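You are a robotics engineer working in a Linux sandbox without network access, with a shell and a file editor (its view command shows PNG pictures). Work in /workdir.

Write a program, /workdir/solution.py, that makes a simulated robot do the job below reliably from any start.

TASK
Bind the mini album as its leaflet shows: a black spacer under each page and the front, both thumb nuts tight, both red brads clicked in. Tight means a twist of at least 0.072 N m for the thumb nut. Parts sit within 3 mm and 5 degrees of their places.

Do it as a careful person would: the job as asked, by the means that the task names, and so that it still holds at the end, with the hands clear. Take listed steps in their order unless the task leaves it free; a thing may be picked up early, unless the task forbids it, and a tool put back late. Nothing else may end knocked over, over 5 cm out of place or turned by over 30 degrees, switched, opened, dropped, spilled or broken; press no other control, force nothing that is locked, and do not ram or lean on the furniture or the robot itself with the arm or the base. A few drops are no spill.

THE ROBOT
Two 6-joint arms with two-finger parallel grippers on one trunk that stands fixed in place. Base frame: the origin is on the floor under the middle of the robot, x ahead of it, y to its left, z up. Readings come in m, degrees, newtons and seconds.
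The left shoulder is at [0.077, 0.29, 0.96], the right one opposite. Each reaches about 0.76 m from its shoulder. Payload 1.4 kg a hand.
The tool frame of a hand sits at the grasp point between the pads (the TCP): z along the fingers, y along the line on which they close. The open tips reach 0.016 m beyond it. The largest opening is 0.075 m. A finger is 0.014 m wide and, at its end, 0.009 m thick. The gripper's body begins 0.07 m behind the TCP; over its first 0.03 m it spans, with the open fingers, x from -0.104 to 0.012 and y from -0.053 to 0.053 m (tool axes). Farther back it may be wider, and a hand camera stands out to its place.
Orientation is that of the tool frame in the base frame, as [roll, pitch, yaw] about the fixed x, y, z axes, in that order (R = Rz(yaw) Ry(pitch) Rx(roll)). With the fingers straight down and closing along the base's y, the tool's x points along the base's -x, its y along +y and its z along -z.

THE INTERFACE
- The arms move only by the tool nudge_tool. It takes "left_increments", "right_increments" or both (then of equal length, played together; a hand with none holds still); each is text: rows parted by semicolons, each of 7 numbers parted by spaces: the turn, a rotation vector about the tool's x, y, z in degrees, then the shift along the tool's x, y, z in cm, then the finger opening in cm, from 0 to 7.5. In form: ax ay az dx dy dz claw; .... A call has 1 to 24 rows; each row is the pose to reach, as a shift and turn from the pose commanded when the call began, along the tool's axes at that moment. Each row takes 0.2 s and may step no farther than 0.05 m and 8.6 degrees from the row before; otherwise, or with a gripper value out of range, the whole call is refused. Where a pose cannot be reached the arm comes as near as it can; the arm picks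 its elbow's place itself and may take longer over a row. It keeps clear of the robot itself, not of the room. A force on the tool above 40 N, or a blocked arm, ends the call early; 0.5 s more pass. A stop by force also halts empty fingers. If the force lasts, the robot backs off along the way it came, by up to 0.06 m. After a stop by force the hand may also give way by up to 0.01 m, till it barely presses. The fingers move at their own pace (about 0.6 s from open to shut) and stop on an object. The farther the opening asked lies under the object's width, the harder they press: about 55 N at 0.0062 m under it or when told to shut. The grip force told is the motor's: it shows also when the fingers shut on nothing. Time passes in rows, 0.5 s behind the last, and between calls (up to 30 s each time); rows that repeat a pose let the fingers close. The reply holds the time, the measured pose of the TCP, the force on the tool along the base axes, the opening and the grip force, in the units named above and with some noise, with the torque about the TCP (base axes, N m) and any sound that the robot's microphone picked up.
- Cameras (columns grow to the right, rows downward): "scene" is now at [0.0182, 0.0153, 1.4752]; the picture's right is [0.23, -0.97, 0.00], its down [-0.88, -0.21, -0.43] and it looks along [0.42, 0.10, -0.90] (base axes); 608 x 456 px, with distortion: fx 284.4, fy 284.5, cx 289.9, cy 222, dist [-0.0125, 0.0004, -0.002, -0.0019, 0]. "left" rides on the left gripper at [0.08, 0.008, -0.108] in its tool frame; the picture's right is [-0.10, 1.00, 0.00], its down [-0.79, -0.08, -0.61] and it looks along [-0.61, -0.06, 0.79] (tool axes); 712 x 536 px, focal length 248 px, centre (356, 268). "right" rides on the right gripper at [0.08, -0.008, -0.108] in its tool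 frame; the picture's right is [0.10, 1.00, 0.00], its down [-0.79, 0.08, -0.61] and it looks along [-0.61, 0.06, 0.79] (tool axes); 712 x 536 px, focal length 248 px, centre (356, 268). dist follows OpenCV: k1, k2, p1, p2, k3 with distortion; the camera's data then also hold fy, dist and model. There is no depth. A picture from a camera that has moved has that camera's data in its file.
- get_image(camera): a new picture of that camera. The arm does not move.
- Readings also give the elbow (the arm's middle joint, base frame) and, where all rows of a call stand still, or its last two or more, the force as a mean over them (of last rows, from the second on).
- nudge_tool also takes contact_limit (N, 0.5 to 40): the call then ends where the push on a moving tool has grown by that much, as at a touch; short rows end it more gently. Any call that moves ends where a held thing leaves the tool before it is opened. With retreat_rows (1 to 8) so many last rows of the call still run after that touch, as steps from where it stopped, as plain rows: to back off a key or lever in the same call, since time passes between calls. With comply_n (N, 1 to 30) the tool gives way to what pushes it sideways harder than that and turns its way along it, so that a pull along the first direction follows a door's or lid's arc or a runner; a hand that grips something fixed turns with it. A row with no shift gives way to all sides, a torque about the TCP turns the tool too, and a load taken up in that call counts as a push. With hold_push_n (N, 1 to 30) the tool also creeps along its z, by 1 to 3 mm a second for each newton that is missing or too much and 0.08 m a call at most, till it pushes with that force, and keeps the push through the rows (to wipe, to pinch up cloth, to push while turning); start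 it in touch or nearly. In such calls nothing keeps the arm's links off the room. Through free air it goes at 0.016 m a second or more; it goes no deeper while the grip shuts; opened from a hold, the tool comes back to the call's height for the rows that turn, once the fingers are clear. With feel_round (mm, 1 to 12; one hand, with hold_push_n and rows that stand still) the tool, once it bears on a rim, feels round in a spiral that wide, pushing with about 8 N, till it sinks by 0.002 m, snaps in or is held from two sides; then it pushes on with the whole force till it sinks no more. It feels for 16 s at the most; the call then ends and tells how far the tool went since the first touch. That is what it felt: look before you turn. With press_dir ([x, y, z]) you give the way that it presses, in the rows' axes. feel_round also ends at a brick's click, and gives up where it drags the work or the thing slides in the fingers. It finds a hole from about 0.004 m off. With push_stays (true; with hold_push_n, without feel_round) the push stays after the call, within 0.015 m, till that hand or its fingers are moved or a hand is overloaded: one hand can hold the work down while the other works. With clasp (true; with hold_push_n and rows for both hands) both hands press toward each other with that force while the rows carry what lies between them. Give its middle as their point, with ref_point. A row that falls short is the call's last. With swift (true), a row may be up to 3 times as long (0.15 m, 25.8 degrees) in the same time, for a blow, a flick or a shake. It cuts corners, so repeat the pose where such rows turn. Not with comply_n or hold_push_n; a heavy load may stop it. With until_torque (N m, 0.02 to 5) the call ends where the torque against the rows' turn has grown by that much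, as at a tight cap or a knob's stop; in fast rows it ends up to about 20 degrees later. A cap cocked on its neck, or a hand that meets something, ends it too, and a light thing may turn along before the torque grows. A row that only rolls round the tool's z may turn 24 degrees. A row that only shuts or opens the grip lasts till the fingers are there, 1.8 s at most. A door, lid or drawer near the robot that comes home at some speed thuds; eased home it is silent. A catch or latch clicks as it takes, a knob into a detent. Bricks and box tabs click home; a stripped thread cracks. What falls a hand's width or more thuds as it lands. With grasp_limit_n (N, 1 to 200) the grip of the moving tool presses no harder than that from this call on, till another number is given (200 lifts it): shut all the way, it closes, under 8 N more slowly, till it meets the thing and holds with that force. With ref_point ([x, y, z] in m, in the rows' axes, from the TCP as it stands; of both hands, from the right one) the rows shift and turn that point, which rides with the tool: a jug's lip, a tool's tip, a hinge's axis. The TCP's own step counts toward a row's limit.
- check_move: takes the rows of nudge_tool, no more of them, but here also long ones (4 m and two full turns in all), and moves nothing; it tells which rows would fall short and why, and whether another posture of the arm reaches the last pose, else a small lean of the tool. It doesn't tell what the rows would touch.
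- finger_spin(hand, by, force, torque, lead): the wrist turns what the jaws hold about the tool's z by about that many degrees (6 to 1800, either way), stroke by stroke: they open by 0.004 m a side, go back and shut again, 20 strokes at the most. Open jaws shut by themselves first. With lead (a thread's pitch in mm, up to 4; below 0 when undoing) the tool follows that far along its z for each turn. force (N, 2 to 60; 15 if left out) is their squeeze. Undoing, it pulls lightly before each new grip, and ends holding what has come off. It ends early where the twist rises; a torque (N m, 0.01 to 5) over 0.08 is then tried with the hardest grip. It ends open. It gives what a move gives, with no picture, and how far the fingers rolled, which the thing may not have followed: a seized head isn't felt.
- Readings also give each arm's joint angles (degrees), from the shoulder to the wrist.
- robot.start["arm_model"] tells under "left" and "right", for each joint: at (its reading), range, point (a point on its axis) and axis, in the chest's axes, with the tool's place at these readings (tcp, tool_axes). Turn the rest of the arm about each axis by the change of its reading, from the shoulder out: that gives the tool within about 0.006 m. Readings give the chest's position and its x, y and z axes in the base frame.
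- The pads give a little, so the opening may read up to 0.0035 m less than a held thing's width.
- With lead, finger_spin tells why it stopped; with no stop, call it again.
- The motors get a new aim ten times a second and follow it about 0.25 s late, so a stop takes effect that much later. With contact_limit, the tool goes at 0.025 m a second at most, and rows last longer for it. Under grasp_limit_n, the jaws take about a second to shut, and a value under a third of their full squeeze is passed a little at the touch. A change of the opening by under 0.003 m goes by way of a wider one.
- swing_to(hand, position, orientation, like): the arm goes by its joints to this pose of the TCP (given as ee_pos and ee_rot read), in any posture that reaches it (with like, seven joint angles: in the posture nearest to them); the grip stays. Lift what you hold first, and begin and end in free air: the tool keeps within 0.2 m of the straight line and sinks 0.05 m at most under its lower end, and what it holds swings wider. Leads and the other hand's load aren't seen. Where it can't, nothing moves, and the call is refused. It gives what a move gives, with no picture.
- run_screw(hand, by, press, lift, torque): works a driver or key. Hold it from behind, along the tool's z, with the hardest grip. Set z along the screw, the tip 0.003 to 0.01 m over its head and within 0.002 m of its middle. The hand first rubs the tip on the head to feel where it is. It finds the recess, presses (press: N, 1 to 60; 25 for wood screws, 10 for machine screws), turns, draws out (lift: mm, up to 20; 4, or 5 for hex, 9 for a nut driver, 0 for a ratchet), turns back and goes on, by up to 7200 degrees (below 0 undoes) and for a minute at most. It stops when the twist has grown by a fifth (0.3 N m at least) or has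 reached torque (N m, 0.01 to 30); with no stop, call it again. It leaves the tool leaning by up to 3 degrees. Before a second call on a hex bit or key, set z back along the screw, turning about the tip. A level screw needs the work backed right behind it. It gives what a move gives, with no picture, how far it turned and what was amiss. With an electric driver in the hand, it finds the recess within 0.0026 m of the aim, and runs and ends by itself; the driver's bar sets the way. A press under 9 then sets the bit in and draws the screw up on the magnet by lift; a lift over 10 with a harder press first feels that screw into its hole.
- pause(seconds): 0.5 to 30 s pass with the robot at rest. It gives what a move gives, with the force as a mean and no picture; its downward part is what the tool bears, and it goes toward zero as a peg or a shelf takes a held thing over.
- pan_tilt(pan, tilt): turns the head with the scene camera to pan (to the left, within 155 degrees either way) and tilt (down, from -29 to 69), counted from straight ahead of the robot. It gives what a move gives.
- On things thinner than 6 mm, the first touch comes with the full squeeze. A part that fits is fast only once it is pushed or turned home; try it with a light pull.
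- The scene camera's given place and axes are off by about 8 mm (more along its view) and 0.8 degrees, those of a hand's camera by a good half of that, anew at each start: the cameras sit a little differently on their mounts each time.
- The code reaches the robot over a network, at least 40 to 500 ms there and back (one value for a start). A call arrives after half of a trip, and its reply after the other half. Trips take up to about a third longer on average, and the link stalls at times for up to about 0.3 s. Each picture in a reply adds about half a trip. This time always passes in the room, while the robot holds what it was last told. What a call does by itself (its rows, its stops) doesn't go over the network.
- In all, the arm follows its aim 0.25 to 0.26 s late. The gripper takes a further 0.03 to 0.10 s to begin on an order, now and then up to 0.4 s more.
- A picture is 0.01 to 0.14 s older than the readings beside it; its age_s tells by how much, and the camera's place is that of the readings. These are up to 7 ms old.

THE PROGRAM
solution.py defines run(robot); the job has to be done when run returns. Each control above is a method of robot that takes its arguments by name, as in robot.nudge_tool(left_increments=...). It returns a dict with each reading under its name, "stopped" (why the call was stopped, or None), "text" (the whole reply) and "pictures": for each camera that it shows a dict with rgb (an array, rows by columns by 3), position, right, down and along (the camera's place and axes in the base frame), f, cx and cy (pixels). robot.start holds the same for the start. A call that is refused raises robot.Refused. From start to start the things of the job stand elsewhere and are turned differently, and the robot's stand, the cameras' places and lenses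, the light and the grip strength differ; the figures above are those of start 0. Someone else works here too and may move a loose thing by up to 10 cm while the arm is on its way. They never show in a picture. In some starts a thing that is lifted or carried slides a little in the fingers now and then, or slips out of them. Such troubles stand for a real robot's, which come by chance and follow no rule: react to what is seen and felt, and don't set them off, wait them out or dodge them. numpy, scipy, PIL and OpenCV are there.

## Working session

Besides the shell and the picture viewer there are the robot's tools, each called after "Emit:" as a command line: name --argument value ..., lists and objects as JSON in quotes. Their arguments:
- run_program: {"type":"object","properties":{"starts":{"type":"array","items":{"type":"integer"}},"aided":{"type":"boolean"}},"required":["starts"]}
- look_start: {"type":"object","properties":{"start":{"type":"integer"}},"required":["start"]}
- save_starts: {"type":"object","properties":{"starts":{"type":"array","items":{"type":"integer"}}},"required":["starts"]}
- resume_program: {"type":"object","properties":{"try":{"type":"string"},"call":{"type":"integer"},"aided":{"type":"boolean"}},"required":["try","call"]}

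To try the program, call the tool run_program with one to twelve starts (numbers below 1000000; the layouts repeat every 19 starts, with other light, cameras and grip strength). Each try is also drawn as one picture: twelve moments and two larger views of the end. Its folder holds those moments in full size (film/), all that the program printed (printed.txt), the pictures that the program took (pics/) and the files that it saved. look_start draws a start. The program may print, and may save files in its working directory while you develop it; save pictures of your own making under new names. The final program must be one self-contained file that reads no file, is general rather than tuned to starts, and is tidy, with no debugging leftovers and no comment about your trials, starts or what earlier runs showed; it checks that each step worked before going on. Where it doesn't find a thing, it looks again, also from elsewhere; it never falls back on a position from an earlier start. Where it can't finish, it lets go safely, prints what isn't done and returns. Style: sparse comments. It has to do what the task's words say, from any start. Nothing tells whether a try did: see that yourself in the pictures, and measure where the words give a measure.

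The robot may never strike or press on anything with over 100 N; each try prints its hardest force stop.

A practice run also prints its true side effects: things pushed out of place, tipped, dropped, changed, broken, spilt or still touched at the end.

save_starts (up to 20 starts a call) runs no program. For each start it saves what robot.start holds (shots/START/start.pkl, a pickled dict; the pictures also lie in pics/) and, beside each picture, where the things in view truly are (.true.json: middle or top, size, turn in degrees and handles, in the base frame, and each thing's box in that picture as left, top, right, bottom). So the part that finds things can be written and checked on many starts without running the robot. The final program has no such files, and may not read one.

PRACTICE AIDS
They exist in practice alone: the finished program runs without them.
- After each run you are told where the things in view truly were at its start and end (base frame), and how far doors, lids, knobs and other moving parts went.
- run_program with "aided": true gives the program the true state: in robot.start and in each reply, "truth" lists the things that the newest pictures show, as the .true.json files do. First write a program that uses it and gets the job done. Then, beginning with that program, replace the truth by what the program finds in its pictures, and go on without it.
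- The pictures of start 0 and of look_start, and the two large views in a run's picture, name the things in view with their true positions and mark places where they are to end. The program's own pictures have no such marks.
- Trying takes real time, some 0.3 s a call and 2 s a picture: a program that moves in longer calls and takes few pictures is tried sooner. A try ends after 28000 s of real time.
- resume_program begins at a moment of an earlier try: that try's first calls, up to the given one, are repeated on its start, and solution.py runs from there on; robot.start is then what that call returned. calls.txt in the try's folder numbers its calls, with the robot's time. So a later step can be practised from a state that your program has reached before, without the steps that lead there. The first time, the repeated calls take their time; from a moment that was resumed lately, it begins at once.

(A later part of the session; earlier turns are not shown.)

```bash
cd /workdir && wc -l src/*.py && cat build.sh res.sh && cat src/a_geom.py src/c_motion.py
```

```text
   73 src/a_geom.py
  302 src/b_vision.py
  230 src/c_motion.py
  403 src/d_task.py
  138 src/e_knobs.py
  164 src/z_debug.py
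 1310 total
#!/bin/bash
# build.sh dev|final
cd /workdir
if [ "$1" = final ]; then cat src/[a-y]_*.py > solution.py; else cat src/[a-z]_*.py $2 > solution.py; fi
python3 -m py_compile solution.py && wc -l solution.py
#!/bin/bash
# res.sh runs/DIR CALL [extra.py]
cd /workdir
python3 - <<P
import base64,zlib
open('xs.py','w').write('\n_STATE=(%d,%r)\n'%($2,base64.b64encode(zlib.compress(open('$1/state$2.pkl','rb').read())))+(open('$3').read() if '$3' else ''))
P
./build.sh dev xs.py
"""Binds the mini album: spacers, pages and front onto the posts, then the thumb nuts and the brads."""
from collections import namedtuple
from functools import lru_cache

import cv2
import numpy as np
from scipy.ndimage import uniform_filter1d
from scipy.spatial.transform import Rotation

MM = 1e-3
DEG = np.pi / 180
norm = np.linalg.norm
inv = np.linalg.inv


class Trouble(Exception):
    """A step did not work out."""


# ---------------------------------------------------------------- poses (4 x 4)

def pose(p=(0, 0, 0), turn=(0, 0, 0)):
    T = np.eye(4)
    T[:3, :3] = cv2.Rodrigues(np.asarray(turn, float))[0]
    T[:3, 3] = p
    return T


def level(p, yaw):
    return pose(p, (0, 0, yaw))


def apply(T, points):
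    return np.asarray(points, float) @ T[:3, :3].T + T[:3, 3]


def turn_of(T):
    sine = np.array([T[2, 1] - T[1, 2], T[0, 2] - T[2, 0], T[1, 0] - T[0, 1]]) / 2
    cosine = (T[0, 0] + T[1, 1] + T[2, 2] - 1) / 2
    if cosine < -.9:
        return Rotation.from_matrix(T[:3, :3]).as_rotvec()
    return sine / np.sinc(np.arctan2(norm(sine), cosine) / np.pi)


def twist(T):
    return np.r_[T[:3, 3], turn_of(T)]


def yaw_of(T):
    return np.arctan2(T[1, 0], T[0, 0])


def lean_of(T):
    return np.arccos(np.clip(T[2, 2], -1, 1))


def wrap(angle):
    return (angle + np.pi) % (2 * np.pi) - np.pi


def moved(T, shift):
    T = T.copy()
    T[:3, 3] += shift
    return T


def hand_pose(p, heading, tilt=0.0):
    """Fingers down and leaning toward the heading, with the camera behind them."""
    return level(p, heading) @ pose(turn=(0, np.pi - tilt, 0))


def spread(xy, z, lean, yaw):
    return np.array([xy * MM, xy * MM, z * MM, lean * DEG, lean * DEG, yaw * DEG])


# ---------------------------------------------------------------- the arms

JOINTS = [0, 1, 3, 4, 5, 6]
OPEN = .075
FRICTION = np.array([.17, .5, .3, .2, .28, .33]) * DEG      # how far each joint trails its aim
CREEP = np.array([.2, .19, .3, .3, .28, .35]) * DEG         # the travel over which that builds up
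PLAY = .14 * DEG                                            # how far the first link trails its motor
PLATE_EDGE, PLATE_TOP = .171, -.105                         # the mounting plate, in the chest's frame
CAMERA_BOX = np.array(box(62, 98, -26, 26, -126, -90)) * MM
# Errors of an arm's readings: joint zeros, sag, place of the base, seat of the gripper, and a passing rest.
PASSING = spread(.8, .8, .35, .2)
ERRORS = np.r_[[2 * DEG] * 9, [12 * MM] * 3, spread(1.5, 1.5, .6, .6), PASSING]


@lru_cache(maxsize=None)
def hand_points(width):
    """Points all over the hand and its camera, in the tool frame."""
    half = width / 2 / MM + 29
    solids = [s.points for s in gripper_model(width)] + [CAMERA_BOX, np.array(box(-72, 0, -half, half, -60, -29)) * MM]
    return np.vstack([(t * p[:, None] + (1 - t) * p).reshape(-1, 3) for p in solids for t in (.17, .33, .5)])


class Arm:
    """One arm with its camera. It learns its own errors, so that poses here are true ones."""

    def __init__(self, robot, side):
        self.robot, self.side = robot, side
        start = robot.start
        model = start['arm_model'][side]
        self.chest = pose(start['chest position'], Rotation.from_matrix(np.array(start['chest axes']).T).as_rotvec())
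        axes = np.array(model['axis'], float)[JOINTS] @ self.chest[:3, :3].T
        self.axes = axes / norm(axes, axis=1)[:, None]
        self.points = apply(self.chest, np.array(model['point'])[JOINTS])
        self.screws = np.zeros((6, 4, 4))
        self.screws[:, :3, :3] = np.cross(np.eye(3), self.axes[:, None])
        self.screws[:, :3, 3] = np.cross(self.points, self.axes)
        self.zero = np.radians(model['at'])[JOINTS]
        self.low, self.high = np.radians(model['range'])[JOINTS].T
        self.home = self.chest @ pose(model['tcp'], Rotation.from_matrix(np.array(model['tool_axes']).T).as_rotvec())
        self.errors, self.doubt = np.zeros(len(ERRORS)), np.diag(ERRORS ** 2)
        self.q, self.read = self.zero, self.home
        self.slack, self.lag = np.zeros(6), 0.0
        self.claw = OPEN
        self.calibrated = self.parked = False
        self.held = None
        self.sense(start)
        self.mount = inv(self.read) @ camera_of(start['pictures'][side])

    def chain(self, q):
        """The tool's pose at joint angles q, and its Jacobian."""
        angles = (q - self.zero)[:, None, None]
        frames = np.eye(4) + np.sin(angles) * self.screws + (1 - np.cos(angles)) * self.screws @ self.screws
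        for k in range(1, 6):
            frames[k] = frames[k - 1] @ frames[k]
        T = frames[5] @ self.home
        axes = (frames[:, :3, :3] @ self.axes[..., None])[..., 0].T
        arms = T[:3, 3:] - (frames[:, :3, :3] @ self.points[..., None])[..., 0].T - frames[:, :3, 3].T
        return T, np.vstack([axes[[1, 2, 0]] * arms[[2, 0, 1]] - axes[[2, 0, 1]] * arms[[1, 2, 0]], axes])

    def actual(self, q, errors=None):
        e = self.errors if errors is None else errors
        q = q + e[:6]
        q[1:4] += e[6:9] * self.chain(q)[1][2, 1:4]
        T = self.chain(q)[0] @ pose(e[12:15], e[15:18])
        T[:3, :3] = pose(turn=e[21:24])[:3, :3] @ T[:3, :3]
        return moved(T, e[9:12] + e[18:21])

    def link(self):
        return self.q - np.eye(6)[0] * PLAY * self.lag

    def tool(self):
        return self.actual(self.link())

    def solve(self, target, seed=None, model=None):
        """Joint angles for a pose of the tool, or None if it is out of reach."""
        model = model or self.actual
        q = self.guess(target) if seed is None else seed
        for _ in range(16):
            T = model(q)
            miss = np.r_[target[:3, 3] - T[:3, 3], turn_of(target @ T.T)]
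            if norm(miss) < 3e-5:
                return q
            J = self.chain(q)[1]
            step = np.linalg.solve(J.T @ J + 1e-6 * np.eye(6), J.T @ miss)
            q = np.clip(q + step * min(1, .5 / abs(step).max()), self.low, self.high)
        return None

    def bearing(self, T):
        return np.arctan2(*(T[1::-1, 3] - self.points[0, 1::-1]))

    def guess(self, target):
        def bearings(T):
            return self.bearing(T), wrap(np.arctan2(-T[0, 1], T[1, 1]) - self.bearing(T))

        q = np.array([0, 45, 85, 45, 90, 0]) * DEG
        change = np.subtract(bearings(target), bearings(self.chain(q)[0]))
        q[[0, 5]] += wrap(change) * np.sign(self.axes[[0, 5], 2])
        return np.clip(q, self.low, self.high)

    def ease(self, target, width=OPEN):
        """How far (in degrees) a pose keeps from the joints' limits; negative if it cannot be taken."""
        q = self.solve(target)
        if q is None:
            return -1.0
        for T in (moved(target, -self.errors[9:12]), self.chain(q)[0]):
            x, _, z = apply(inv(self.chest) @ T, hand_points(width)).T
            if np.maximum(x - PLATE_EDGE, z - PLATE_TOP).min() < 8 * MM:
                return -1.0
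        room = np.minimum(q - self.low, self.high - q) / DEG
        return min(room.min(), (self.high[2] - q[2]) / DEG, q[2] / DEG - 12)

    def sense(self, reply):
        turn = Rotation.from_euler('xyz', reply[self.side + '_ee_rot'], degrees=True).as_rotvec()
        read = pose(reply[self.side + '_ee_pos'], turn)
        q = np.radians(reply[self.side + '_joint angles'])[JOINTS]
        finer = self.solve(read, q, lambda q: self.chain(q)[0])
        q = q if finer is None or abs(finer - q).max() > .5 * DEG else finer
        way = twist(inv(self.read) @ read)
        self.forget(np.exp(-norm(way[:3]) / .08 - norm(way[3:]) / .5))
        self.lag = np.clip(self.lag + (q[0] - self.q[0]) / PLAY, -1, 1)
        self.slack = self.slack_after(q - self.q)
        self.q, self.read, self.reply = q, read, reply
        self.width = reply[self.side + '_gripper_width']

    def slack_after(self, change):
        way = np.sign(change)
        return way + (self.slack - way) * np.exp(-abs(change) / CREEP)

    def forget(self, keep):
        fade = np.r_[np.ones(18), np.full(6, keep)]
        fresh = np.r_[np.full(6, (.05 * DEG) ** 2 * (1 - keep)), np.zeros(12), PASSING ** 2 * (1.03 - keep ** 2)]
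        self.errors = self.errors * fade
        self.doubt = self.doubt * np.outer(fade, fade) + np.diag(fresh)

    def send(self, rows, **options):
        """Plays poses given in the tool's frame; tells why the call was stopped, if it was."""
        text = ';'.join(' '.join('%.4f' % v for v in (*turn_of(T) / DEG, *T[:3, 3] * 100, self.claw * 100)) for T in rows)
        self.sense(self.robot.nudge_tool(**{self.side + '_increments': text}, **options))
        return self.reply['stopped']

    def step(self, goal, pace, **options):
        """One call toward the link angles `goal`, on a straight line, making up for friction and play."""
        goal = goal.copy()
        change = goal - self.link()
        goal[0] = goal[0] + PLAY * np.sign(change[0]) if abs(change[0]) > .035 * DEG else self.q[0]
        begin = self.q + self.slack * FRICTION
        aim = goal + self.slack_after(goal - self.q) * FRICTION
        if norm(self.chain(self.q)[1][:3] @ change) < 2 * MM:
            aim -= .2 * (aim - begin)
        first, last = self.chain(begin)[0], self.chain(aim)[0]
        way = [self.chain(begin + t * (aim - begin))[0] for t in np.linspace(0, 1, 9)]
        angle = max(norm(turn_of(inv(a) @ b)) for a, b in zip(way, way[1:])) * 8
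        count = int(np.ceil(max(norm((last - first)[:3, 3]) / pace, angle / (7 * DEG), 1e-3)))
        speeds = np.r_[.5, np.ones(count - 1), .35, .15] if count > 1 or norm((last - first)[:3, 3]) > 3 * MM else np.ones(1)
        shares = (np.cumsum(speeds) / speeds.sum())[:24]
        rows = []
        for t in shares:
            T = self.chain(begin + t * (aim - begin))[0]
            T[:3, 3] = first[:3, 3] + t * (last - first)[:3, 3]
            rows.append(inv(first) @ T)
        return self.send(rows, **options)

    def miss(self, target):
        off = twist(inv(target) @ self.tool())
        return max(norm(off[:3]), norm(off[3:]) * .05)

    def go(self, target, within=4 * MM, pace=35 * MM, tries=5, until=None):
        for _ in range(tries):
            goal = self.solve(target)
            if goal is None:
                raise Trouble('a pose is out of reach')
            stopped = self.step(goal, pace)
            if stopped:
                raise Trouble('the %s arm was stopped: %s' % (self.side, stopped))
            if until() if until else self.miss(target) < within:
                break
            if 'out of reach' in self.reply['text'] and self.miss(target) > 4 * MM:
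                raise Trouble('the %s arm falls short of a pose' % self.side)

    def rise(self, height):
        """Straight up to a height, as far as the arm reaches."""
        gap = height - self.tool()[2, 3]
        while gap > 3 * MM and self.solve(moved(self.tool(), (0, 0, gap))) is None:
            gap -= 5 * MM
        if gap > 3 * MM:
            self.go(moved(self.tool(), (0, 0, gap)), tries=1, pace=20 * MM)

    def grip(self, width, force=None):
        self.claw = float(np.clip(width, 0, OPEN))
        return self.send([np.eye(4)] * 2, **({'grasp_limit_n': force} if force else {}))

    def look(self, table):
        tool = self.tool()
        view = View(self.robot.get_image(camera=self.side)['pictures'][self.side], tool @ self.mount)
        view.link = self.link()
        view.hide(gripper_model(self.width), tool)
        return view.balance(np.r_[tool[:2, 3], table], .15)

    def learn(self, view, found, known):
        """A thing known to be at `known` was found elsewhere: that is the arm's own error (a Kalman step)."""
        relative = inv(view.camera) @ found.T
        noise = 5 * inv(found.info + np.diag(spread(50, 50, 30, 30) ** -2)) + np.diag(spread(.15, .25, .1, .05) ** 2)

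        def offset(errors):
            return twist(inv(known) @ self.actual(view.link, errors) @ self.mount @ relative)

        errors = self.errors
        for again in range(3):
            here = offset(errors)
            H = np.stack([offset(errors + d) - here for d in np.eye(len(errors)) * 1e-5], 1) / 1e-5
            news = here + H @ (self.errors - errors)
            surprise = news @ np.linalg.solve(H @ self.doubt @ H.T + noise, news)
            if surprise > 25 and not again:
                self.doubt[18:, 18:] += np.diag(PASSING ** 2) * surprise / 12
            gain = self.doubt @ H.T @ inv(H @ self.doubt @ H.T + noise)
            errors = self.errors - gain @ news
        self.errors, self.doubt = errors, self.doubt - gain @ H @ self.doubt
        view.camera = self.actual(view.link) @ self.mount

    def seat_camera(self, views):
        """Finds the camera's true seat on the hand from the open fingers, which stand out in the mean of the views."""
        mean = View(dict(views[0].picture, rgb=np.mean([v.raw for v in views], axis=0)), self.mount)
        fingers = placed(gripper_model(OPEN), inv(self.mount))
        found = fit(mean, fingers, self.mount, spread(5, 5, .4, .4), (14, 12, 10, 7, 5, 3, 2, 1.5))
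        if found.score < .7:
            return False
        self.mount = self.mount @ inv(found.T) @ self.mount
        return True
```

```bash
cd /workdir && cat src/b_vision.py
```

```text
# ---------------------------------------------------------------- the parts (mm; z = 0 is the top face)

COLOURS = dict(
    table=(1, 1, 1), blue=(.57, .91, 1.15), green=(.22, .48, .4), red=(1.33, .3, .26), cream=(1.6, 1.48, 1.25),
    black=(.24, .23, .26), label=(1.5, 1.5, 1.42), kraft=(1.25, .98, .62), walnut=(.88, .66, .51),
    pine=(1.15, .9, .64), brass=(.9, .65, .2), photo=(1.05, 1.13, 1.05), hole=(.15, .14, .13))

# A convex solid or flat mark. Its outline is sought where `colour` ends (side 1) or where `around` ends (side -1).
Shape = namedtuple('Shape', 'points colour side around weight')


def shape(points, colour, side=1, around=None, weight=1.0):
    return Shape(np.asarray(points, float) * MM, colour, side, around, weight)


def placed(shapes, T, weight=1.0):
    return [s._replace(points=apply(T, s.points), weight=s.weight * weight) for s in shapes]


def box(x0, x1, y0, y1, z0, z1, bevel=0.0):
    flat = [(x, y) for x in (x0, x1) for y in (y0 + bevel, y1 - bevel)]
    flat += [(x, y) for x in (x0 + bevel, x1 - bevel) for y in (y0, y1)] if bevel else []
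    return [(x, y, z) for x, y in flat for z in {z0, z1}]


def lathe(x, y, profile):
    angles = np.arange(24) * np.pi / 12
    return [(x + r * np.cos(a), y + r * np.sin(a), z) for r, z in profile for a in angles]


HALF_LENGTH, HALF_WIDTH, HOLE_X, HOLE_Y = 62.5, 29.0, 40.0, 20.6
BRAD_X, BRAD_Y = 50.0, -12.0
CARD, STRIP, COVER, PANEL = 2.0, 4.0, 3.0, 4.0
POST, HOLDER_DEPTH = 39.3, 14.3
TIP = 16.0


def holes(x, y, radius, around):
    return [shape(lathe(s * x, y, [(radius, 0)]), 'hole', -1, around, 2.0) for s in (-1, 1)]


def panel(colour):
    return shape(box(-33.85, 33.85, -24.8, 8.9, 0, PANEL), 'photo', -1, colour, 0.5)


def page_model(colour):
    card = shape(box(-HALF_LENGTH, HALF_LENGTH, -HALF_WIDTH, HALF_WIDTH, -CARD, 0), colour)
    return [card, *holes(HOLE_X, HOLE_Y, 2.8, colour), panel(colour)]


def front_model():
    return [shape(box(-HALF_LENGTH, HALF_LENGTH, -HALF_WIDTH, HALF_WIDTH, -COVER, 0), 'black'),
            shape(box(-HALF_LENGTH, HALF_LENGTH, 11.5, HALF_WIDTH, 0, 0), 'green'),
            shape(box(-36, 36, -22, 6, 0, 0, 2), 'label'),
            *holes(HOLE_X, HOLE_Y, 2.8, 'green'), *holes(BRAD_X, BRAD_Y, 2.1, 'black')]


def spacer_model():
    return [shape(box(-HALF_LENGTH, HALF_LENGTH, -8, 8, -STRIP, 0), 'black'), *holes(HOLE_X, 0, 2.8, 'black')]


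def posts(foot):
    profile = [(2.25, foot), (2.5, POST - 1.6), (1.2, POST)]
    return [shape(lathe(s * HOLE_X, HOLE_Y, profile), 'brass', weight=2.0) for s in (-1, 1)]


def back_model():
    layers = ((1.8, -3.05), (.55, -3.6), (0, -4.85), (0, 1.3 - HOLDER_DEPTH), (1.3, -HOLDER_DEPTH))
    holder = [p for i, z in layers for p in box(i - 77.5, 77.5 - i, i - 44, 44 - i, z, z, 1.4 - .6 * i)]
    return [shape(holder, 'walnut'),
            shape(box(-HALF_LENGTH, HALF_LENGTH, -HALF_WIDTH, HALF_WIDTH, 0, 0), 'kraft'), panel('kraft')]


def nut_model():
    return [shape(lathe(0, 0, [(9, 0), (9, 10.8), (5.4, 13.3)]), 'brass')]


def brad_model():
    return [shape(lathe(0, 0, [(7.2, 0), (7.2, 8), (4.3, 10)]), 'red')]


def gripper_model(width):
    """Fingers and body in the tool frame; only the fingertips are true enough to measure by."""
    tip = box(-5.9, 5.9, 0, 2.65, TIP, TIP) + box(-27.2, 6.2, 0, 7.2, -11, -11)
    root = box(-26, 7, 0, 8, -9, -9) + box(-55, -55, 0, 20, -60, -47) + box(2, 12, 0, 27, -68, -58) + [(2, 31, -50)]
    fingers = [shape((np.array(part) + (0, width / 2 / MM + .2, 0)) * (1, s, 1), 'black', side)
               for part, side in ((tip, 1), (root, 0)) for s in (-1, 1)]
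    return fingers + [shape(box(-104, 14, -53, 53, -100, -70), 'black', 0)]


# ---------------------------------------------------------------- pictures

def tone(rgb):
    """Brightness and two hues, scaled so that a distance of 1 is a usual scatter of one material."""
    g = np.log(np.asarray(rgb, np.float32) + .15)
    hue = g[..., ::2] - g[..., 1:2]
    hue /= np.sqrt(1 + (hue ** 2).sum(-1, keepdims=True) / .36)
    return np.concatenate([g.mean(-1, keepdims=True) / .3, hue / .11], -1)


TONES = {name: tone(rgb) for name, rgb in COLOURS.items()}


def fill_hull(mask, pixels, grow=0):
    hull = cv2.convexHull(np.round(np.clip(pixels, -2000, 2000) * 8).astype(np.int32))
    cv2.fillConvexPoly(mask, hull, 1, shift=3)
    if grow:
        cv2.polylines(mask, [hull], True, 1, 2 * grow, shift=3)


def camera_of(picture):
    axes = np.array([picture['right'], picture['down'], picture['along']], float).T
    return pose(picture['position'], Rotation.from_matrix(axes).as_rotvec())


class View:
    """A picture with its camera's pose, in colours relative to the grey of the table."""

    def __init__(self, picture, camera):
        self.picture = picture
        self.raw = np.asarray(picture['rgb'], np.float32)
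        self.camera, self.link = camera, None
        self.f = np.array([picture['f'], picture.get('fy', picture['f'])])
        self.centre = np.array([picture['cx'], picture['cy']], float)
        self.dist = picture.get('dist')
        self.hidden = np.zeros(self.raw.shape[:2], np.uint8)
        self.rgb = self.raw / 120

    def pixels(self, points):
        """Pixels of points given in the camera's frame."""
        q = points[..., :2] / np.maximum(points[..., 2:], 1e-3)
        if self.dist is not None:
            k1, k2, p1, p2, k3 = self.dist
            x, y = np.moveaxis(np.clip(q, -2.5, 2.5), -1, 0)
            r = x * x + y * y
            q = np.stack([x * k + 2 * p1 * x * y + p2 * (r + 2 * x * x),
                          y * k + 2 * p2 * x * y + p1 * (r + 2 * y * y)], -1)
        return q * self.f + self.centre

    def project(self, points):
        return self.pixels(apply(inv(self.camera), points))

    def sample(self, pixels):
        """Colours at a grid of pixels, and whether they can be seen."""
        u = np.asarray(pixels, np.float32)
        rgb = cv2.remap(self.rgb, u, None, cv2.INTER_CUBIC, borderMode=cv2.BORDER_REPLICATE)
        return np.maximum(rgb, 0), cv2.remap(self.hidden, u, None, cv2.INTER_NEAREST, borderValue=1) == 0

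    def hide(self, shapes, T, grow=2):
        for s in shapes:
            fill_hull(self.hidden, self.project(apply(T, s.points)), grow)

    def plan(self, centre, radius, step):
        """The level plane through centre as seen from above: colours, visibility and points."""
        ticks = np.arange(-int(radius / step), int(radius / step) + 1) * step
        x, y = np.meshgrid(ticks, ticks)
        points = np.dstack([x, y, 0 * x]) + centre
        return (*self.sample(self.project(points)), points)

    def balance(self, centre, radius):
        self.rgb = self.raw / 120
        rgb, seen, _ = self.plan(centre, radius, radius / 50)
        rgb = rgb[seen]
        t = tone(rgb)
        grey = (abs(t[:, 1:]).max(1) < 2.2) & (rgb.mean(1) > .45)
        if grey.sum() > 100:
            rgb, t = rgb[grey], t[grey] * (1.5, 2.5, 2.5)
            seeds = t[::max(len(t) // 150, 1)]
            near = ((t[None] - seeds[:, None]) ** 2).sum(-1) < 1
            self.rgb = self.rgb / np.median(rgb[near[near.sum(1).argmax()]], axis=0)
        return self


# ---------------------------------------------------------------- finding and measuring

Fit = namedtuple('Fit', 'T info score seen')


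def outline(view, shapes, T):
    """Points on the visible outlines (in the model's frame), with their outward normals in the picture."""
    covered = view.hidden.copy()
    found = []
    for s in reversed(shapes):
        u = view.pixels(apply(T, s.points))
        a = cv2.convexHull(u.astype(np.float32), returnPoints=False).ravel()
        if s.side and len(a) > 2:
            b = np.roll(a, -1)
            length = norm(u[b] - u[a], axis=1) + 1e-9
            ends = np.r_[0, np.cumsum(length)]
            at = np.linspace(0, ends[-1], int(np.clip(ends[-1] / 2.5, 14, 400)), endpoint=False)
            k = np.searchsorted(ends, at, 'right') - 1
            part = ((at - ends[k]) / length[k])[:, None]
            points = s.points[a[k]] * (1 - part) + s.points[b[k]] * part
            along = ((u[b] - u[a]) / length[:, None])[k]
            normals = along[:, ::-1] * (1, -1)
            normals *= np.sign((normals * (u[a[k]] - u.mean(0))).sum(1))[:, None] * s.side
            v = view.pixels(apply(T, points)).astype(np.float32)
            free = cv2.remap(covered, v[None], None, cv2.INTER_NEAREST, borderValue=1)[0] == 0
            found.append((s, points[free], normals[free]))
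        fill_hull(covered, u, 1)
    return found


def trace(view, s, pixels, normals, reach):
    """How far along each normal the shape's edge lies, and how sure that is."""
    steps = np.arange(-reach - 2, reach + 2.1, .5)
    rgb, seen = view.sample(pixels[:, None] + steps[:, None] * normals[:, None])
    rgb = uniform_filter1d(rgb, 3, axis=0, mode='nearest') if len(rgb) > 30 else rgb
    slope = norm(rgb[:, 5:-3] - rgb[:, 3:-5], axis=-1)
    inside, outside = tone(rgb[:, :-8]), tone(rgb[:, 8:])
    own = TONES[s.colour if s.side > 0 else s.around]
    own = (own + np.median(inside[:, :len(steps) // 2 - 4].reshape(-1, 3), axis=0)) / 2
    like = [1 / (1 + (((t - own) * (.7, 1, 1)) ** 2).sum(-1) / 3) for t in (inside, outside)]
    strength = np.minimum(slope / (rgb[:, 4:-4].mean(-1) + .2), .35) + .1 * slope
    score = strength * like[0] * np.clip(1 + 2 * (like[0] - like[1]), .1, 1.5)
    score *= np.exp(-(steps[4:-4] / reach) ** 2) * seen[:, :-8] * seen[:, 8:]
    peak = (slope[:, 1:-1] >= slope[:, :-2]) & (slope[:, 1:-1] >= slope[:, 2:])
    score = score[:, 1:-1] * peak
    row, k = np.arange(len(rgb)), score.argmax(1)
    a, b, c = slope[row, k], slope[row, k + 1], slope[row, k + 2]
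    offset = steps[k + 5] + .25 * (a - c) / np.minimum(a - 2 * b + c, -1e-6)
    return offset, np.clip((score[row, k] - .03) / .15, 0, 1)


def fit(view, shapes, start, sigma, reaches=(5, 4, 3, 2, 1.5)):
    """Moves a model from `start` (give or take sigma, along its own axes) onto the edges in the picture."""
    base = inv(view.camera) @ start
    x = np.zeros(6)
    info, score, seen = np.zeros((6, 6)), 0.0, 0
    for reach in reaches:
        T = base @ pose(x[:3], x[3:])
        rows = []
        for s, points, normals in outline(view, shapes, T):
            if len(points) > 2:
                u = view.pixels(apply(T, points))
                offset, sure = trace(view, s, u, normals, reach)
                rows.append(np.c_[points, normals, offset, sure, np.full(len(u), s.weight)])
        if not rows:
            break
        points, normals, offset, sure, weight = np.split(np.vstack(rows), [3, 5, 6, 7], axis=1)
        offset, sure, weight = offset.ravel(), sure.ravel(), weight.ravel()
        u = view.pixels(apply(T, points))
        J = np.stack([((view.pixels(apply(T @ pose(d[:3], d[3:]), points)) - u) * normals).sum(1)
                      for d in np.eye(6) * 1e-5], 1) / 1e-5
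        step = np.zeros(6)
        for width in (1.5 * reach, reach, max(.7 * reach, 1.3), max(.5 * reach, 1.3)):
            miss = offset - J @ step
            w = sure * weight * np.maximum(1 - (miss / width) ** 2, 0) ** 2
            info = J.T @ (J * w[:, None])
            step = np.linalg.solve(info + np.diag(sigma ** -2.0), J.T @ (w * offset) - x / sigma ** 2)
        x = twist(pose(x[:3], x[3:]) @ pose(step[:3], step[3:]))
        score, seen = np.average((sure > .3) & (abs(miss) < 1), weights=weight), len(u)
    return Fit(start @ pose(x[:3], x[3:]), info, score, seen)


def search(view, shapes, centre, radius, yaws, count=1, step=2 * MM, apart=20 * MM):
    """Level poses near centre at which the model's top view matches the picture, best first."""
    size = max(norm(s.points[:, :2], axis=1).max() for s in shapes) + 6 * MM
    rgb, seen, points = view.plan(centre, radius + size, step)
    tones = tone(rgb)
    names = sorted({s.colour for s in shapes})
    likeness = [np.where(seen, 1 / (1 + ((tones - TONES[n]) ** 2).sum(-1) / 4) - .4, 0).astype(np.float32)
                for n in names]
    n = int(size / step)
    best, best_yaw = np.full(seen.shape, -9.0), np.zeros(seen.shape)
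    for yaw in yaws:
        label = np.full((2 * n + 1, 2 * n + 1), -1)
        for s in shapes:
            mask = np.zeros(label.shape, np.uint8)
            fill_hull(mask, apply(level((0, 0, 0), yaw), s.points)[:, :2] / step + n)
            label[mask > 0] = names.index(s.colour)
        body = (label >= 0).astype(np.uint8)
        rim = cv2.dilate(body, np.ones((5, 5), np.uint8)) - body
        total = 0
        for k, like in enumerate(likeness):
            kernel = (label == k) / body.sum() - (.4 * rim / rim.sum() if names[k] == shapes[0].colour else 0)
            total = total + cv2.filter2D(like, -1, kernel.astype(np.float32), borderType=cv2.BORDER_CONSTANT)
        best_yaw[total > best] = yaw
        best = np.maximum(best, total)
    best[norm(points - centre, axis=-1) > radius] = -9
    found = []
    for _ in range(count):
        k = np.unravel_index(best.argmax(), best.shape)
        found.append((best[k], level(points[k], best_yaw[k])))
        best[norm(points - points[k], axis=-1) < apart] = -9
    return found


def measure(view, shapes, guess, radius=0.0, turn=12):
    """A fit from the guess, or from the best match within radius and so many degrees of it."""
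    if radius:
        yaws = yaw_of(guess) + np.arange(-turn, turn + 1, 4) * DEG
        guess = search(view, shapes, guess[:3, 3], radius, yaws)[0][1]
        guess = fit(view, shapes, guess, spread(6, 8, 3, 4), (12, 10, 8, 6, 4, 3)).T
    return fit(view, shapes, guess, spread(3, 3, 1.5, 2), (7, 5, 4, 3, 2, 1.5))


def best_of(fits):
    return max(fits, key=lambda f: f.score)
```

```bash
cd /workdir && cat src/d_task.py
```

```text
# ---------------------------------------------------------------- the job

PAGES = ('blue', 'red', 'cream', 'green')       # the leaflet's order, from the back up
HALF_TURN = level((0, 0, 0), np.pi)
ALL_ROUND = np.arange(0, 360, 6) * DEG
BITE = 5.5 * MM                                 # how far the fingertips reach below a sheet's top face
GOOD = .72                                      # share of an outline that has to be found
BLOCK, PIN = 10 * MM, 6 * MM                    # height of the brads' block, length of their pins


def above(T, height):
    return moved(T, (0, 0, height))


def apart(A, B):
    return norm((A - B)[:2, 3])


def lowest(hand):
    return apply(hand, np.array(box(-6, 6, 0, 0, TIP, TIP)) * MM)[:, 2].min()


def grip_pose(ahead, heading, tilt, height):
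    """The hand in a thing's frame, its fingertips so far ahead of the middle and reaching down to a height."""
    hand = hand_pose((0, 0, 0), heading, tilt)
    tips = apply(hand, (0, 0, TIP * MM))
    return moved(hand, (ahead * np.cos(heading) - tips[0], ahead * np.sin(heading) - tips[1], height - lowest(hand)))


class Part:
    def __init__(self, name, shapes, width):
        self.name, self.shapes, self.width = name, shapes, width * MM
        self.opening = min(self.width + 18 * MM, OPEN)
        self.T = None
        self.barred = []


class Sheet(Part):
    """A flat part that goes on the posts."""

    def __init__(self, name, shapes, width, thickness):
        super().__init__(name, shapes, width)
        self.thickness = thickness * MM
        self.strip = name == 'spacer'
        self.holes = np.array([(s * HOLE_X, 0 if self.strip else HOLE_Y, -thickness) for s in (-1, 1)]) * MM

    def grips(self, _):
        """Ways to hold it clear of the rails it lies on, each with its cost."""
        for heading in (0, np.pi):
            for tilt in (15, 20, 25, 30, 35) if self.strip else (-15, -10, 0, 10, 15, 20, 25, 30):
                for offset in (0,) if self.strip else (0, -48, 48):
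                    yield abs(tilt - 10) * .4 + abs(offset) * .4, grip_pose(offset * MM, heading, tilt * DEG, -BITE)


class Knob(Part):
    """A nut or a brad; its frame is in the middle of the face that it stands on."""

    def __init__(self, name, shapes, width, place, foot, clear):
        super().__init__(name, shapes, width)
        self.place, self.foot, self.clear = np.array(place) * MM, foot, clear
        self.doubt = None

    def put(self, T, across, up):
        self.T, self.doubt = level(T[:3, 3], 0), np.diag([across, across, up]) ** 2

    def grips(self, bearing):
        for tilt in (0, 15, 20, 25, 30, 35, 40, 44, 47, 50, 52):
            for aside in (0, -20, 20):
                ahead = 3 * MM if tilt else 0
                yield tilt * .5 + abs(aside) * .1, grip_pose(ahead, bearing + aside * DEG, tilt * DEG, self.clear)


class Job:
    def __init__(self, robot):
        self.robot = robot
        self.arms = [Arm(robot, 'right'), Arm(robot, 'left')]
        self.album = self.table = None
        self.stack, self.height = back_model(), 0.0
        self.vacant = []
        self.todo = []
        for name in PAGES + ('front',):
            sheet = (front_model(), 2 * HALF_WIDTH, COVER) if name == 'front' else (page_model(name), 2 * HALF_WIDTH, CARD)
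            self.todo += [Sheet('spacer', spacer_model(), 16, STRIP), Sheet(name, *sheet)]
        self.todo += [Knob('nut', nut_model(), 18, (s * HOLE_X, HOLE_Y), 0, 3 * MM) for s in (-1, 1)]
        self.todo += [Knob('brad', brad_model(), 14.4, (s * BRAD_X, BRAD_Y), BLOCK, 1.5 * MM) for s in (-1, 1)]
        self.fitted = []

    # ------------------------------------------------------------ getting about

    def travel(self, arm, target):
        safe = self.album[2, 3] + (68 + 12 * (self.height > 28 * MM)) * MM
        if apart(arm.tool(), target) > 30 * MM or norm(turn_of(inv(arm.tool()) @ target)) > 15 * DEG:
            arm.rise(safe)
            high = above(target, max(safe - target[2, 3], 0))
            arm.go(target if arm.solve(high) is None else high, 12 * MM)
        arm.go(target)

    def park(self, arm):
        if not arm.parked:
            if self.album is not None:
                arm.rise(self.album[2, 3] + 110 * MM)
            arm.go(arm.chest @ hand_pose((.25, .37 if arm.side == 'left' else -.37, .04), 0), 20 * MM)
            arm.parked = True

    def use(self, arm):
        for other in self.arms:
            if other is not arm:
                self.park(other)
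        arm.parked = False

    def plan(self, part, start, goals):
        """The cheapest way to carry a part from start to one of the goals: cost, arm, grip and goal."""
        def ease(T):
            return min(arm.ease(above(T @ grip, h), part.opening) for h in (0, 55 * MM))

        best = None
        options = [(cost + 6 * arm.parked, arm, grip) for arm in self.arms for cost, grip in part.grips(arm.bearing(start))]
        for cost, arm, grip in sorted(options, key=lambda option: option[0]):
            if best and cost + 4 > best[0]:
                break
            first = ease(start)
            if first < 3 or any(arm is other and np.allclose(start @ grip, T, atol=.03) for other, T in part.barred):
                continue
            for goal in goals:
                room = min(first, ease(goal))
                if room > 3 and (best is None or cost + 200 / room < best[0]):
                    best = cost + 200 / room, arm, grip, goal
        return best

    # ------------------------------------------------------------ looking

    def overview(self):
        for arm in self.arms:
            self.park(arm)
        picture = self.robot.get_image(camera='scene')['pictures']['scene']
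        view = View(picture, camera_of(picture))
        view.hide([shape(box(0, PLATE_EDGE / MM, -400, 400, PLATE_TOP / MM, PLATE_TOP / MM), 'black')], self.arms[0].chest, 3)
        for arm in self.arms:
            view.hide([shape(box(-110, 110, -70, 70, -250, 20), 'black')], arm.tool())
        return view

    def find_album(self):
        view = self.overview()
        middle = self.arms[0].chest[:3, 3] + (.42, 0, -.2)
        view.balance(middle, .25)
        starts = [search(view, self.stack, middle + (0, 0, z), .22, ALL_ROUND[::2], step=3 * MM)[0][1] for z in (-.04, 0, .04)]
        found = best_of(fit(view, self.stack, T @ flip, spread(15, 30, .3, 5), (5, 4, 3, 3, 2, 1.5))
                        for T in starts for flip in (np.eye(4), HALF_TURN))
        if found.score < .5:
            raise Trouble('the album is not in view')
        self.album = level(found.T[:3, 3], yaw_of(found.T))
        self.table = self.album[2, 3] - HOLDER_DEPTH * MM
        self.survey(view)

    def survey(self, view=None):
        """Where the loose sheets lie, by the scene camera."""
        view = (view or self.overview()).balance(self.album[:3, 3], .25)
        view.hide(back_model()[:1], self.album)
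        view.hide(self.stack[1:], self.album)
        for name in ('front',) + PAGES + ('spacer',):
            alike = [part for part in self.todo if part.name == name]
            if alike:
                found = search(view, alike[0].shapes, self.album[:3, 3], .4, ALL_ROUND, len(alike), apart=38 * MM)
                for sheet, (score, T) in zip(alike, sorted(found, key=lambda f: -f[1][0, 3])):
                    sheet.T = T if score > .12 else None
                    view.hide(sheet.shapes[:1], T)

    def album_model(self):
        return self.stack + [s for s in posts(self.height / MM) if not any(
            norm(s.points.mean(0)[:2] - knob.place) < MM for knob in self.fitted)] + sum(
            (placed(knob.shapes, self.seat(knob)) for knob in self.fitted), [])

    def calibrate(self, arm):
        """Views of the album from several sides tell the arm's errors."""
        self.use(arm)
        bearing = arm.bearing(self.album)
        seen = []
        for ahead, aside, height, turn, tilt in ((0, 0, 120, 0, 0), (-20, 40, 90, 75, 15), (60, 0, 95, 0, 25),
                                                 (-20, -40, 90, -75, 15), (-40, 0, 85, 0, 0)):
            spot = apply(level(self.album[:3, 3], bearing), np.array([ahead, aside, height]) * MM)
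            arm.go(hand_pose(spot, bearing + turn * DEG, tilt * DEG), 15 * MM)
            view = arm.look(self.table)
            flips = (np.eye(4),) if any(a.calibrated for a in self.arms) else (np.eye(4), HALF_TURN)
            seen.append((view, [measure(view, self.album_model(), self.album @ flip, 50 * MM) for flip in flips]))
        side = int(np.argmax(np.sum([[f.score for f in fits] for _, fits in seen], axis=0)))
        good = [(view, fits[side]) for view, fits in seen if fits[side].score > GOOD]
        if len(good) < 3 or not arm.seat_camera([view for view, _ in seen]):
            raise Trouble('the %s camera does not make out the album' % arm.side)
        self.album = self.album @ HALF_TURN if side else self.album
        for view, found in good:
            arm.forget(0)
            arm.learn(view, found, self.album)
        arm.calibrated = True

    def sight_album(self, arm, view):
        found = measure(view, self.album_model(), self.album)
        if found.score < GOOD:
            found = best_of([found, measure(view, self.album_model(), self.album, 15 * MM, 4)])
        if found.score > GOOD - .1:
            arm.learn(view, found, self.album)
        return found.score > GOOD - .1

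    def sight(self, arm, sheet, radii):
        view = arm.look(self.table)
        if self.height:
            view.hide(self.album_model(), self.album)
        for radius, turn in radii:
            flips = (np.eye(4),) if sheet.strip or not radius else (np.eye(4), HALF_TURN)
            found = best_of(measure(view, sheet.shapes, sheet.T @ flip, radius, turn) for flip in flips)
            if found.score > GOOD and found.seen > 80:
                sheet.T = found.T
                return True
        return False

    def sight_held(self, arm, part):
        """Measures how the part sits in the fingers, and gives the view with the part masked."""
        view = arm.look(self.table)
        if abs(arm.width - part.width) > 5 * MM:
            raise Trouble('the %s is not in the fingers' % part.name)
        guess = arm.tool() @ arm.held
        if isinstance(part, Knob):
            found = fit(view, part.shapes, guess, spread(.25, 2, .5, .1), (7, 5, 4, 3, 2, 1.5))
        else:
            found = measure(view, part.shapes, guess)
            if found.score < GOOD + .1:
                starts = [guess @ pose((x * MM, 0, 0), (0, a * DEG, 0)) for x in (-6, 0, 6) for a in (-12, -6, 0, 6, 12)]
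                found = best_of([found] + [measure(view, part.shapes, T) for T in starts])
            if found.score < GOOD - .1:
                raise Trouble('the %s is not seen in the fingers' % part.name)
            arm.held = inv(arm.tool()) @ found.T
        view.hide(part.shapes, found.T)
        return view

    def check(self, arm, part):
        return self.sight_album(arm, self.sight_held(arm, part))

    # ------------------------------------------------------------ the sheets

    def seat(self, part):
        if isinstance(part, Knob):
            return pose((*part.place, self.height))
        return pose((0, HOLE_Y * MM - part.holes[0, 1], self.height + part.thickness))

    def take(self, arm, sheet, grip):
        """Picks a sheet up; False if it does not lie as it was thought to."""
        self.use(arm)
        arm.claw = sheet.opening
        self.travel(arm, above(sheet.T @ grip, 45 * MM))
        before = sheet.T
        if not self.sight(arm, sheet, ((22 * MM, 12), (130 * MM, 90))):
            sheet.T = None
            return False
        if apart(before, sheet.T) > 30 * MM or abs(wrap(yaw_of(before) - yaw_of(sheet.T))) > 15 * DEG:
            return False
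        arm.go(above(sheet.T @ grip, 14 * MM), 2 * MM, tries=2)
        before = sheet.T
        if not self.sight(arm, sheet, ((0, 0), (12 * MM, 8))) or apart(before, sheet.T) > 8 * MM:
            return False
        arm.go(sheet.T @ grip, 1.2 * MM, tries=4)
        return self.lift(arm, sheet)

    def lift(self, arm, part):
        arm.grip(0, 30)
        if abs(arm.width - part.width) > 4 * MM:
            arm.grip(part.opening)
            return False
        arm.held = inv(arm.tool()) @ part.T
        arm.held[1, 3] = 0
        arm.go(above(arm.tool(), 12 * MM), tries=1, pace=8 * MM)
        return True

    def let_go(self, arm, part):
        arm.grip(part.width + 8 * MM)
        arm.held = None
        arm.go(above(arm.tool(), 25 * MM), tries=1, pace=12 * MM)

    def lay_down(self, arm, sheet, goal):
        arm.go(above(goal @ inv(arm.held), 12 * MM), 2 * MM, pace=20 * MM)
        self.sight_held(arm, sheet)
        arm.go(goal @ inv(arm.held), 1.2 * MM, tries=4)
        self.let_go(arm, sheet)
        sheet.T = goal

    def hole_offsets(self, arm, sheet):
        """From the posts' tips to the underside of the holes."""
        holes = apply(inv(self.album) @ arm.tool() @ arm.held, sheet.holes)
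        return holes[np.argsort(holes[:, 0])] - np.array([(s * HOLE_X, HOLE_Y, POST) for s in (-1, 1)]) * MM

    def thread(self, arm, sheet, goal):
        """Brings the holes over the posts' tips and lowers the sheet down the posts."""
        def hand(gap, aside=0.0):
            shift = self.album[:3, :3] @ (0, aside, POST * MM - self.height + gap)
            return moved(goal, shift) @ inv(arm.held)

        def poised(within=.6 * MM):
            off = self.hole_offsets(arm, sheet)
            return norm(off[:, :2], axis=1).max() < within and 0 < off[:, 2].min() and off[:, 2].max() < 4 * MM

        self.travel(arm, hand(14 * MM, -10 * MM))
        self.check(arm, sheet)
        for _ in range(6):
            for _ in range(3):
                arm.go(hand(2.2 * MM), tries=7, until=poised)
                self.check(arm, sheet)
                if poised(.9 * MM):
                    break
            arm.go(hand(-5 * MM), tries=1, pace=3 * MM)
            self.check(arm, sheet)
            off = self.hole_offsets(arm, sheet)
            if off[:, 2].max() < -2 * MM and norm(off[:, :2], axis=1).max() < 1.6 * MM:
                break
            arm.go(above(arm.tool(), 12 * MM), tries=1, pace=8 * MM)
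            self.check(arm, sheet)
        else:
            raise Trouble('the %s does not go on the posts' % sheet.name)
        floor = self.album[2, 3] + self.height + (STRIP * MM if sheet.strip else 0) + 1.2 * MM
        end = goal @ inv(arm.held)
        end = above(end, max(floor - lowest(end), 0))
        arm.go(end, tries=1, pace=8 * MM)
        if arm.tool()[2, 3] > end[2, 3] + 1.5 * MM:
            arm.go(above(arm.tool(), end[2, 3] - arm.tool()[2, 3]), tries=1, pace=8 * MM)
        self.let_go(arm, sheet)

    def lies_home(self, arm, sheet, goal):
        view = arm.look(self.table)
        found = fit(view, sheet.shapes, goal, spread(1, 5, 3, .5), (8, 6, 4, 3, 2, 1.5))
        relative = inv(view.camera) @ found.T
        view.hide(sheet.shapes, found.T)
        self.sight_album(arm, view)
        off = twist(inv(goal) @ view.camera @ relative)
        return found.score > GOOD - .1 and norm(off[:3]) < 2.5 * MM and norm(off[3:]) < 4 * DEG

    def bind(self, sheet):
        seat = self.album @ self.seat(sheet)
        goals = [seat, seat @ HALF_TURN] if sheet.strip else [seat]
        if sheet.T is None:
            self.survey()
            return False
        way = self.plan(sheet, sheet.T, goals)
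        direct = way is not None
        if not direct or way[0] > 50:
            stops = [T @ flip for T in self.vacant if .05 < apart(T, sheet.T) < .15 for flip in (np.eye(4), HALF_TURN)]
            stops += [sheet.T @ pose((x * MM, 0, 0)) for x in (-22, 22)]
            onward = [self.plan(sheet, T, goals) for T in stops]
            detour = self.plan(sheet, sheet.T, [T for T, then in zip(stops, onward) if then and then[0] < 50])
            if detour:
                way, direct = detour, False
        if way is None:
            raise Trouble('the %s lies out of reach' % sheet.name)
        _, arm, grip, goal = way
        try:
            if not self.take(arm, sheet, grip):
                return False
        except Trouble:
            sheet.barred.append((arm, sheet.T @ grip))
            raise
        place = sheet.T
        if not direct:
            self.lay_down(arm, sheet, goal)
            return False
        self.thread(arm, sheet, goal)
        if not self.lies_home(arm, sheet, goal):
            print('not home', sheet.name)
        if not sheet.strip:
            self.vacant.append(place)
        self.stack = self.stack + placed(sheet.shapes, self.seat(sheet), .5)
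        self.height += sheet.thickness
        return True

    # ------------------------------------------------------------ the whole

    def recover(self, part):
        for arm in self.arms:
            if arm.held is not None and abs(arm.width - part.width) < 5 * MM:
                self.travel(arm, above(part.T @ inv(arm.held), 30 * MM))
                self.lay_down(arm, part, part.T)
            elif arm.held is not None:
                arm.held = part.T = None
            if not arm.parked:
                arm.rise(self.album[2, 3] + 80 * MM)

    def work(self):
        if self.album is None:
            self.find_album()
            for arm in reversed(self.arms):
                self.calibrate(arm)
        steps = dict(nut=self.screw_on, brad=self.click_in)
        while self.todo:
            part = self.todo[0]
            for _ in range(6):
                try:
                    if steps.get(part.name, self.bind)(part):
                        break
                except Trouble as trouble:
                    print(trouble)
                    self.recover(part)
            else:
                raise Trouble('the %s is not fitted' % part.name)
            self.todo.pop(0)
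        for arm in self.arms:
            self.park(arm)
```

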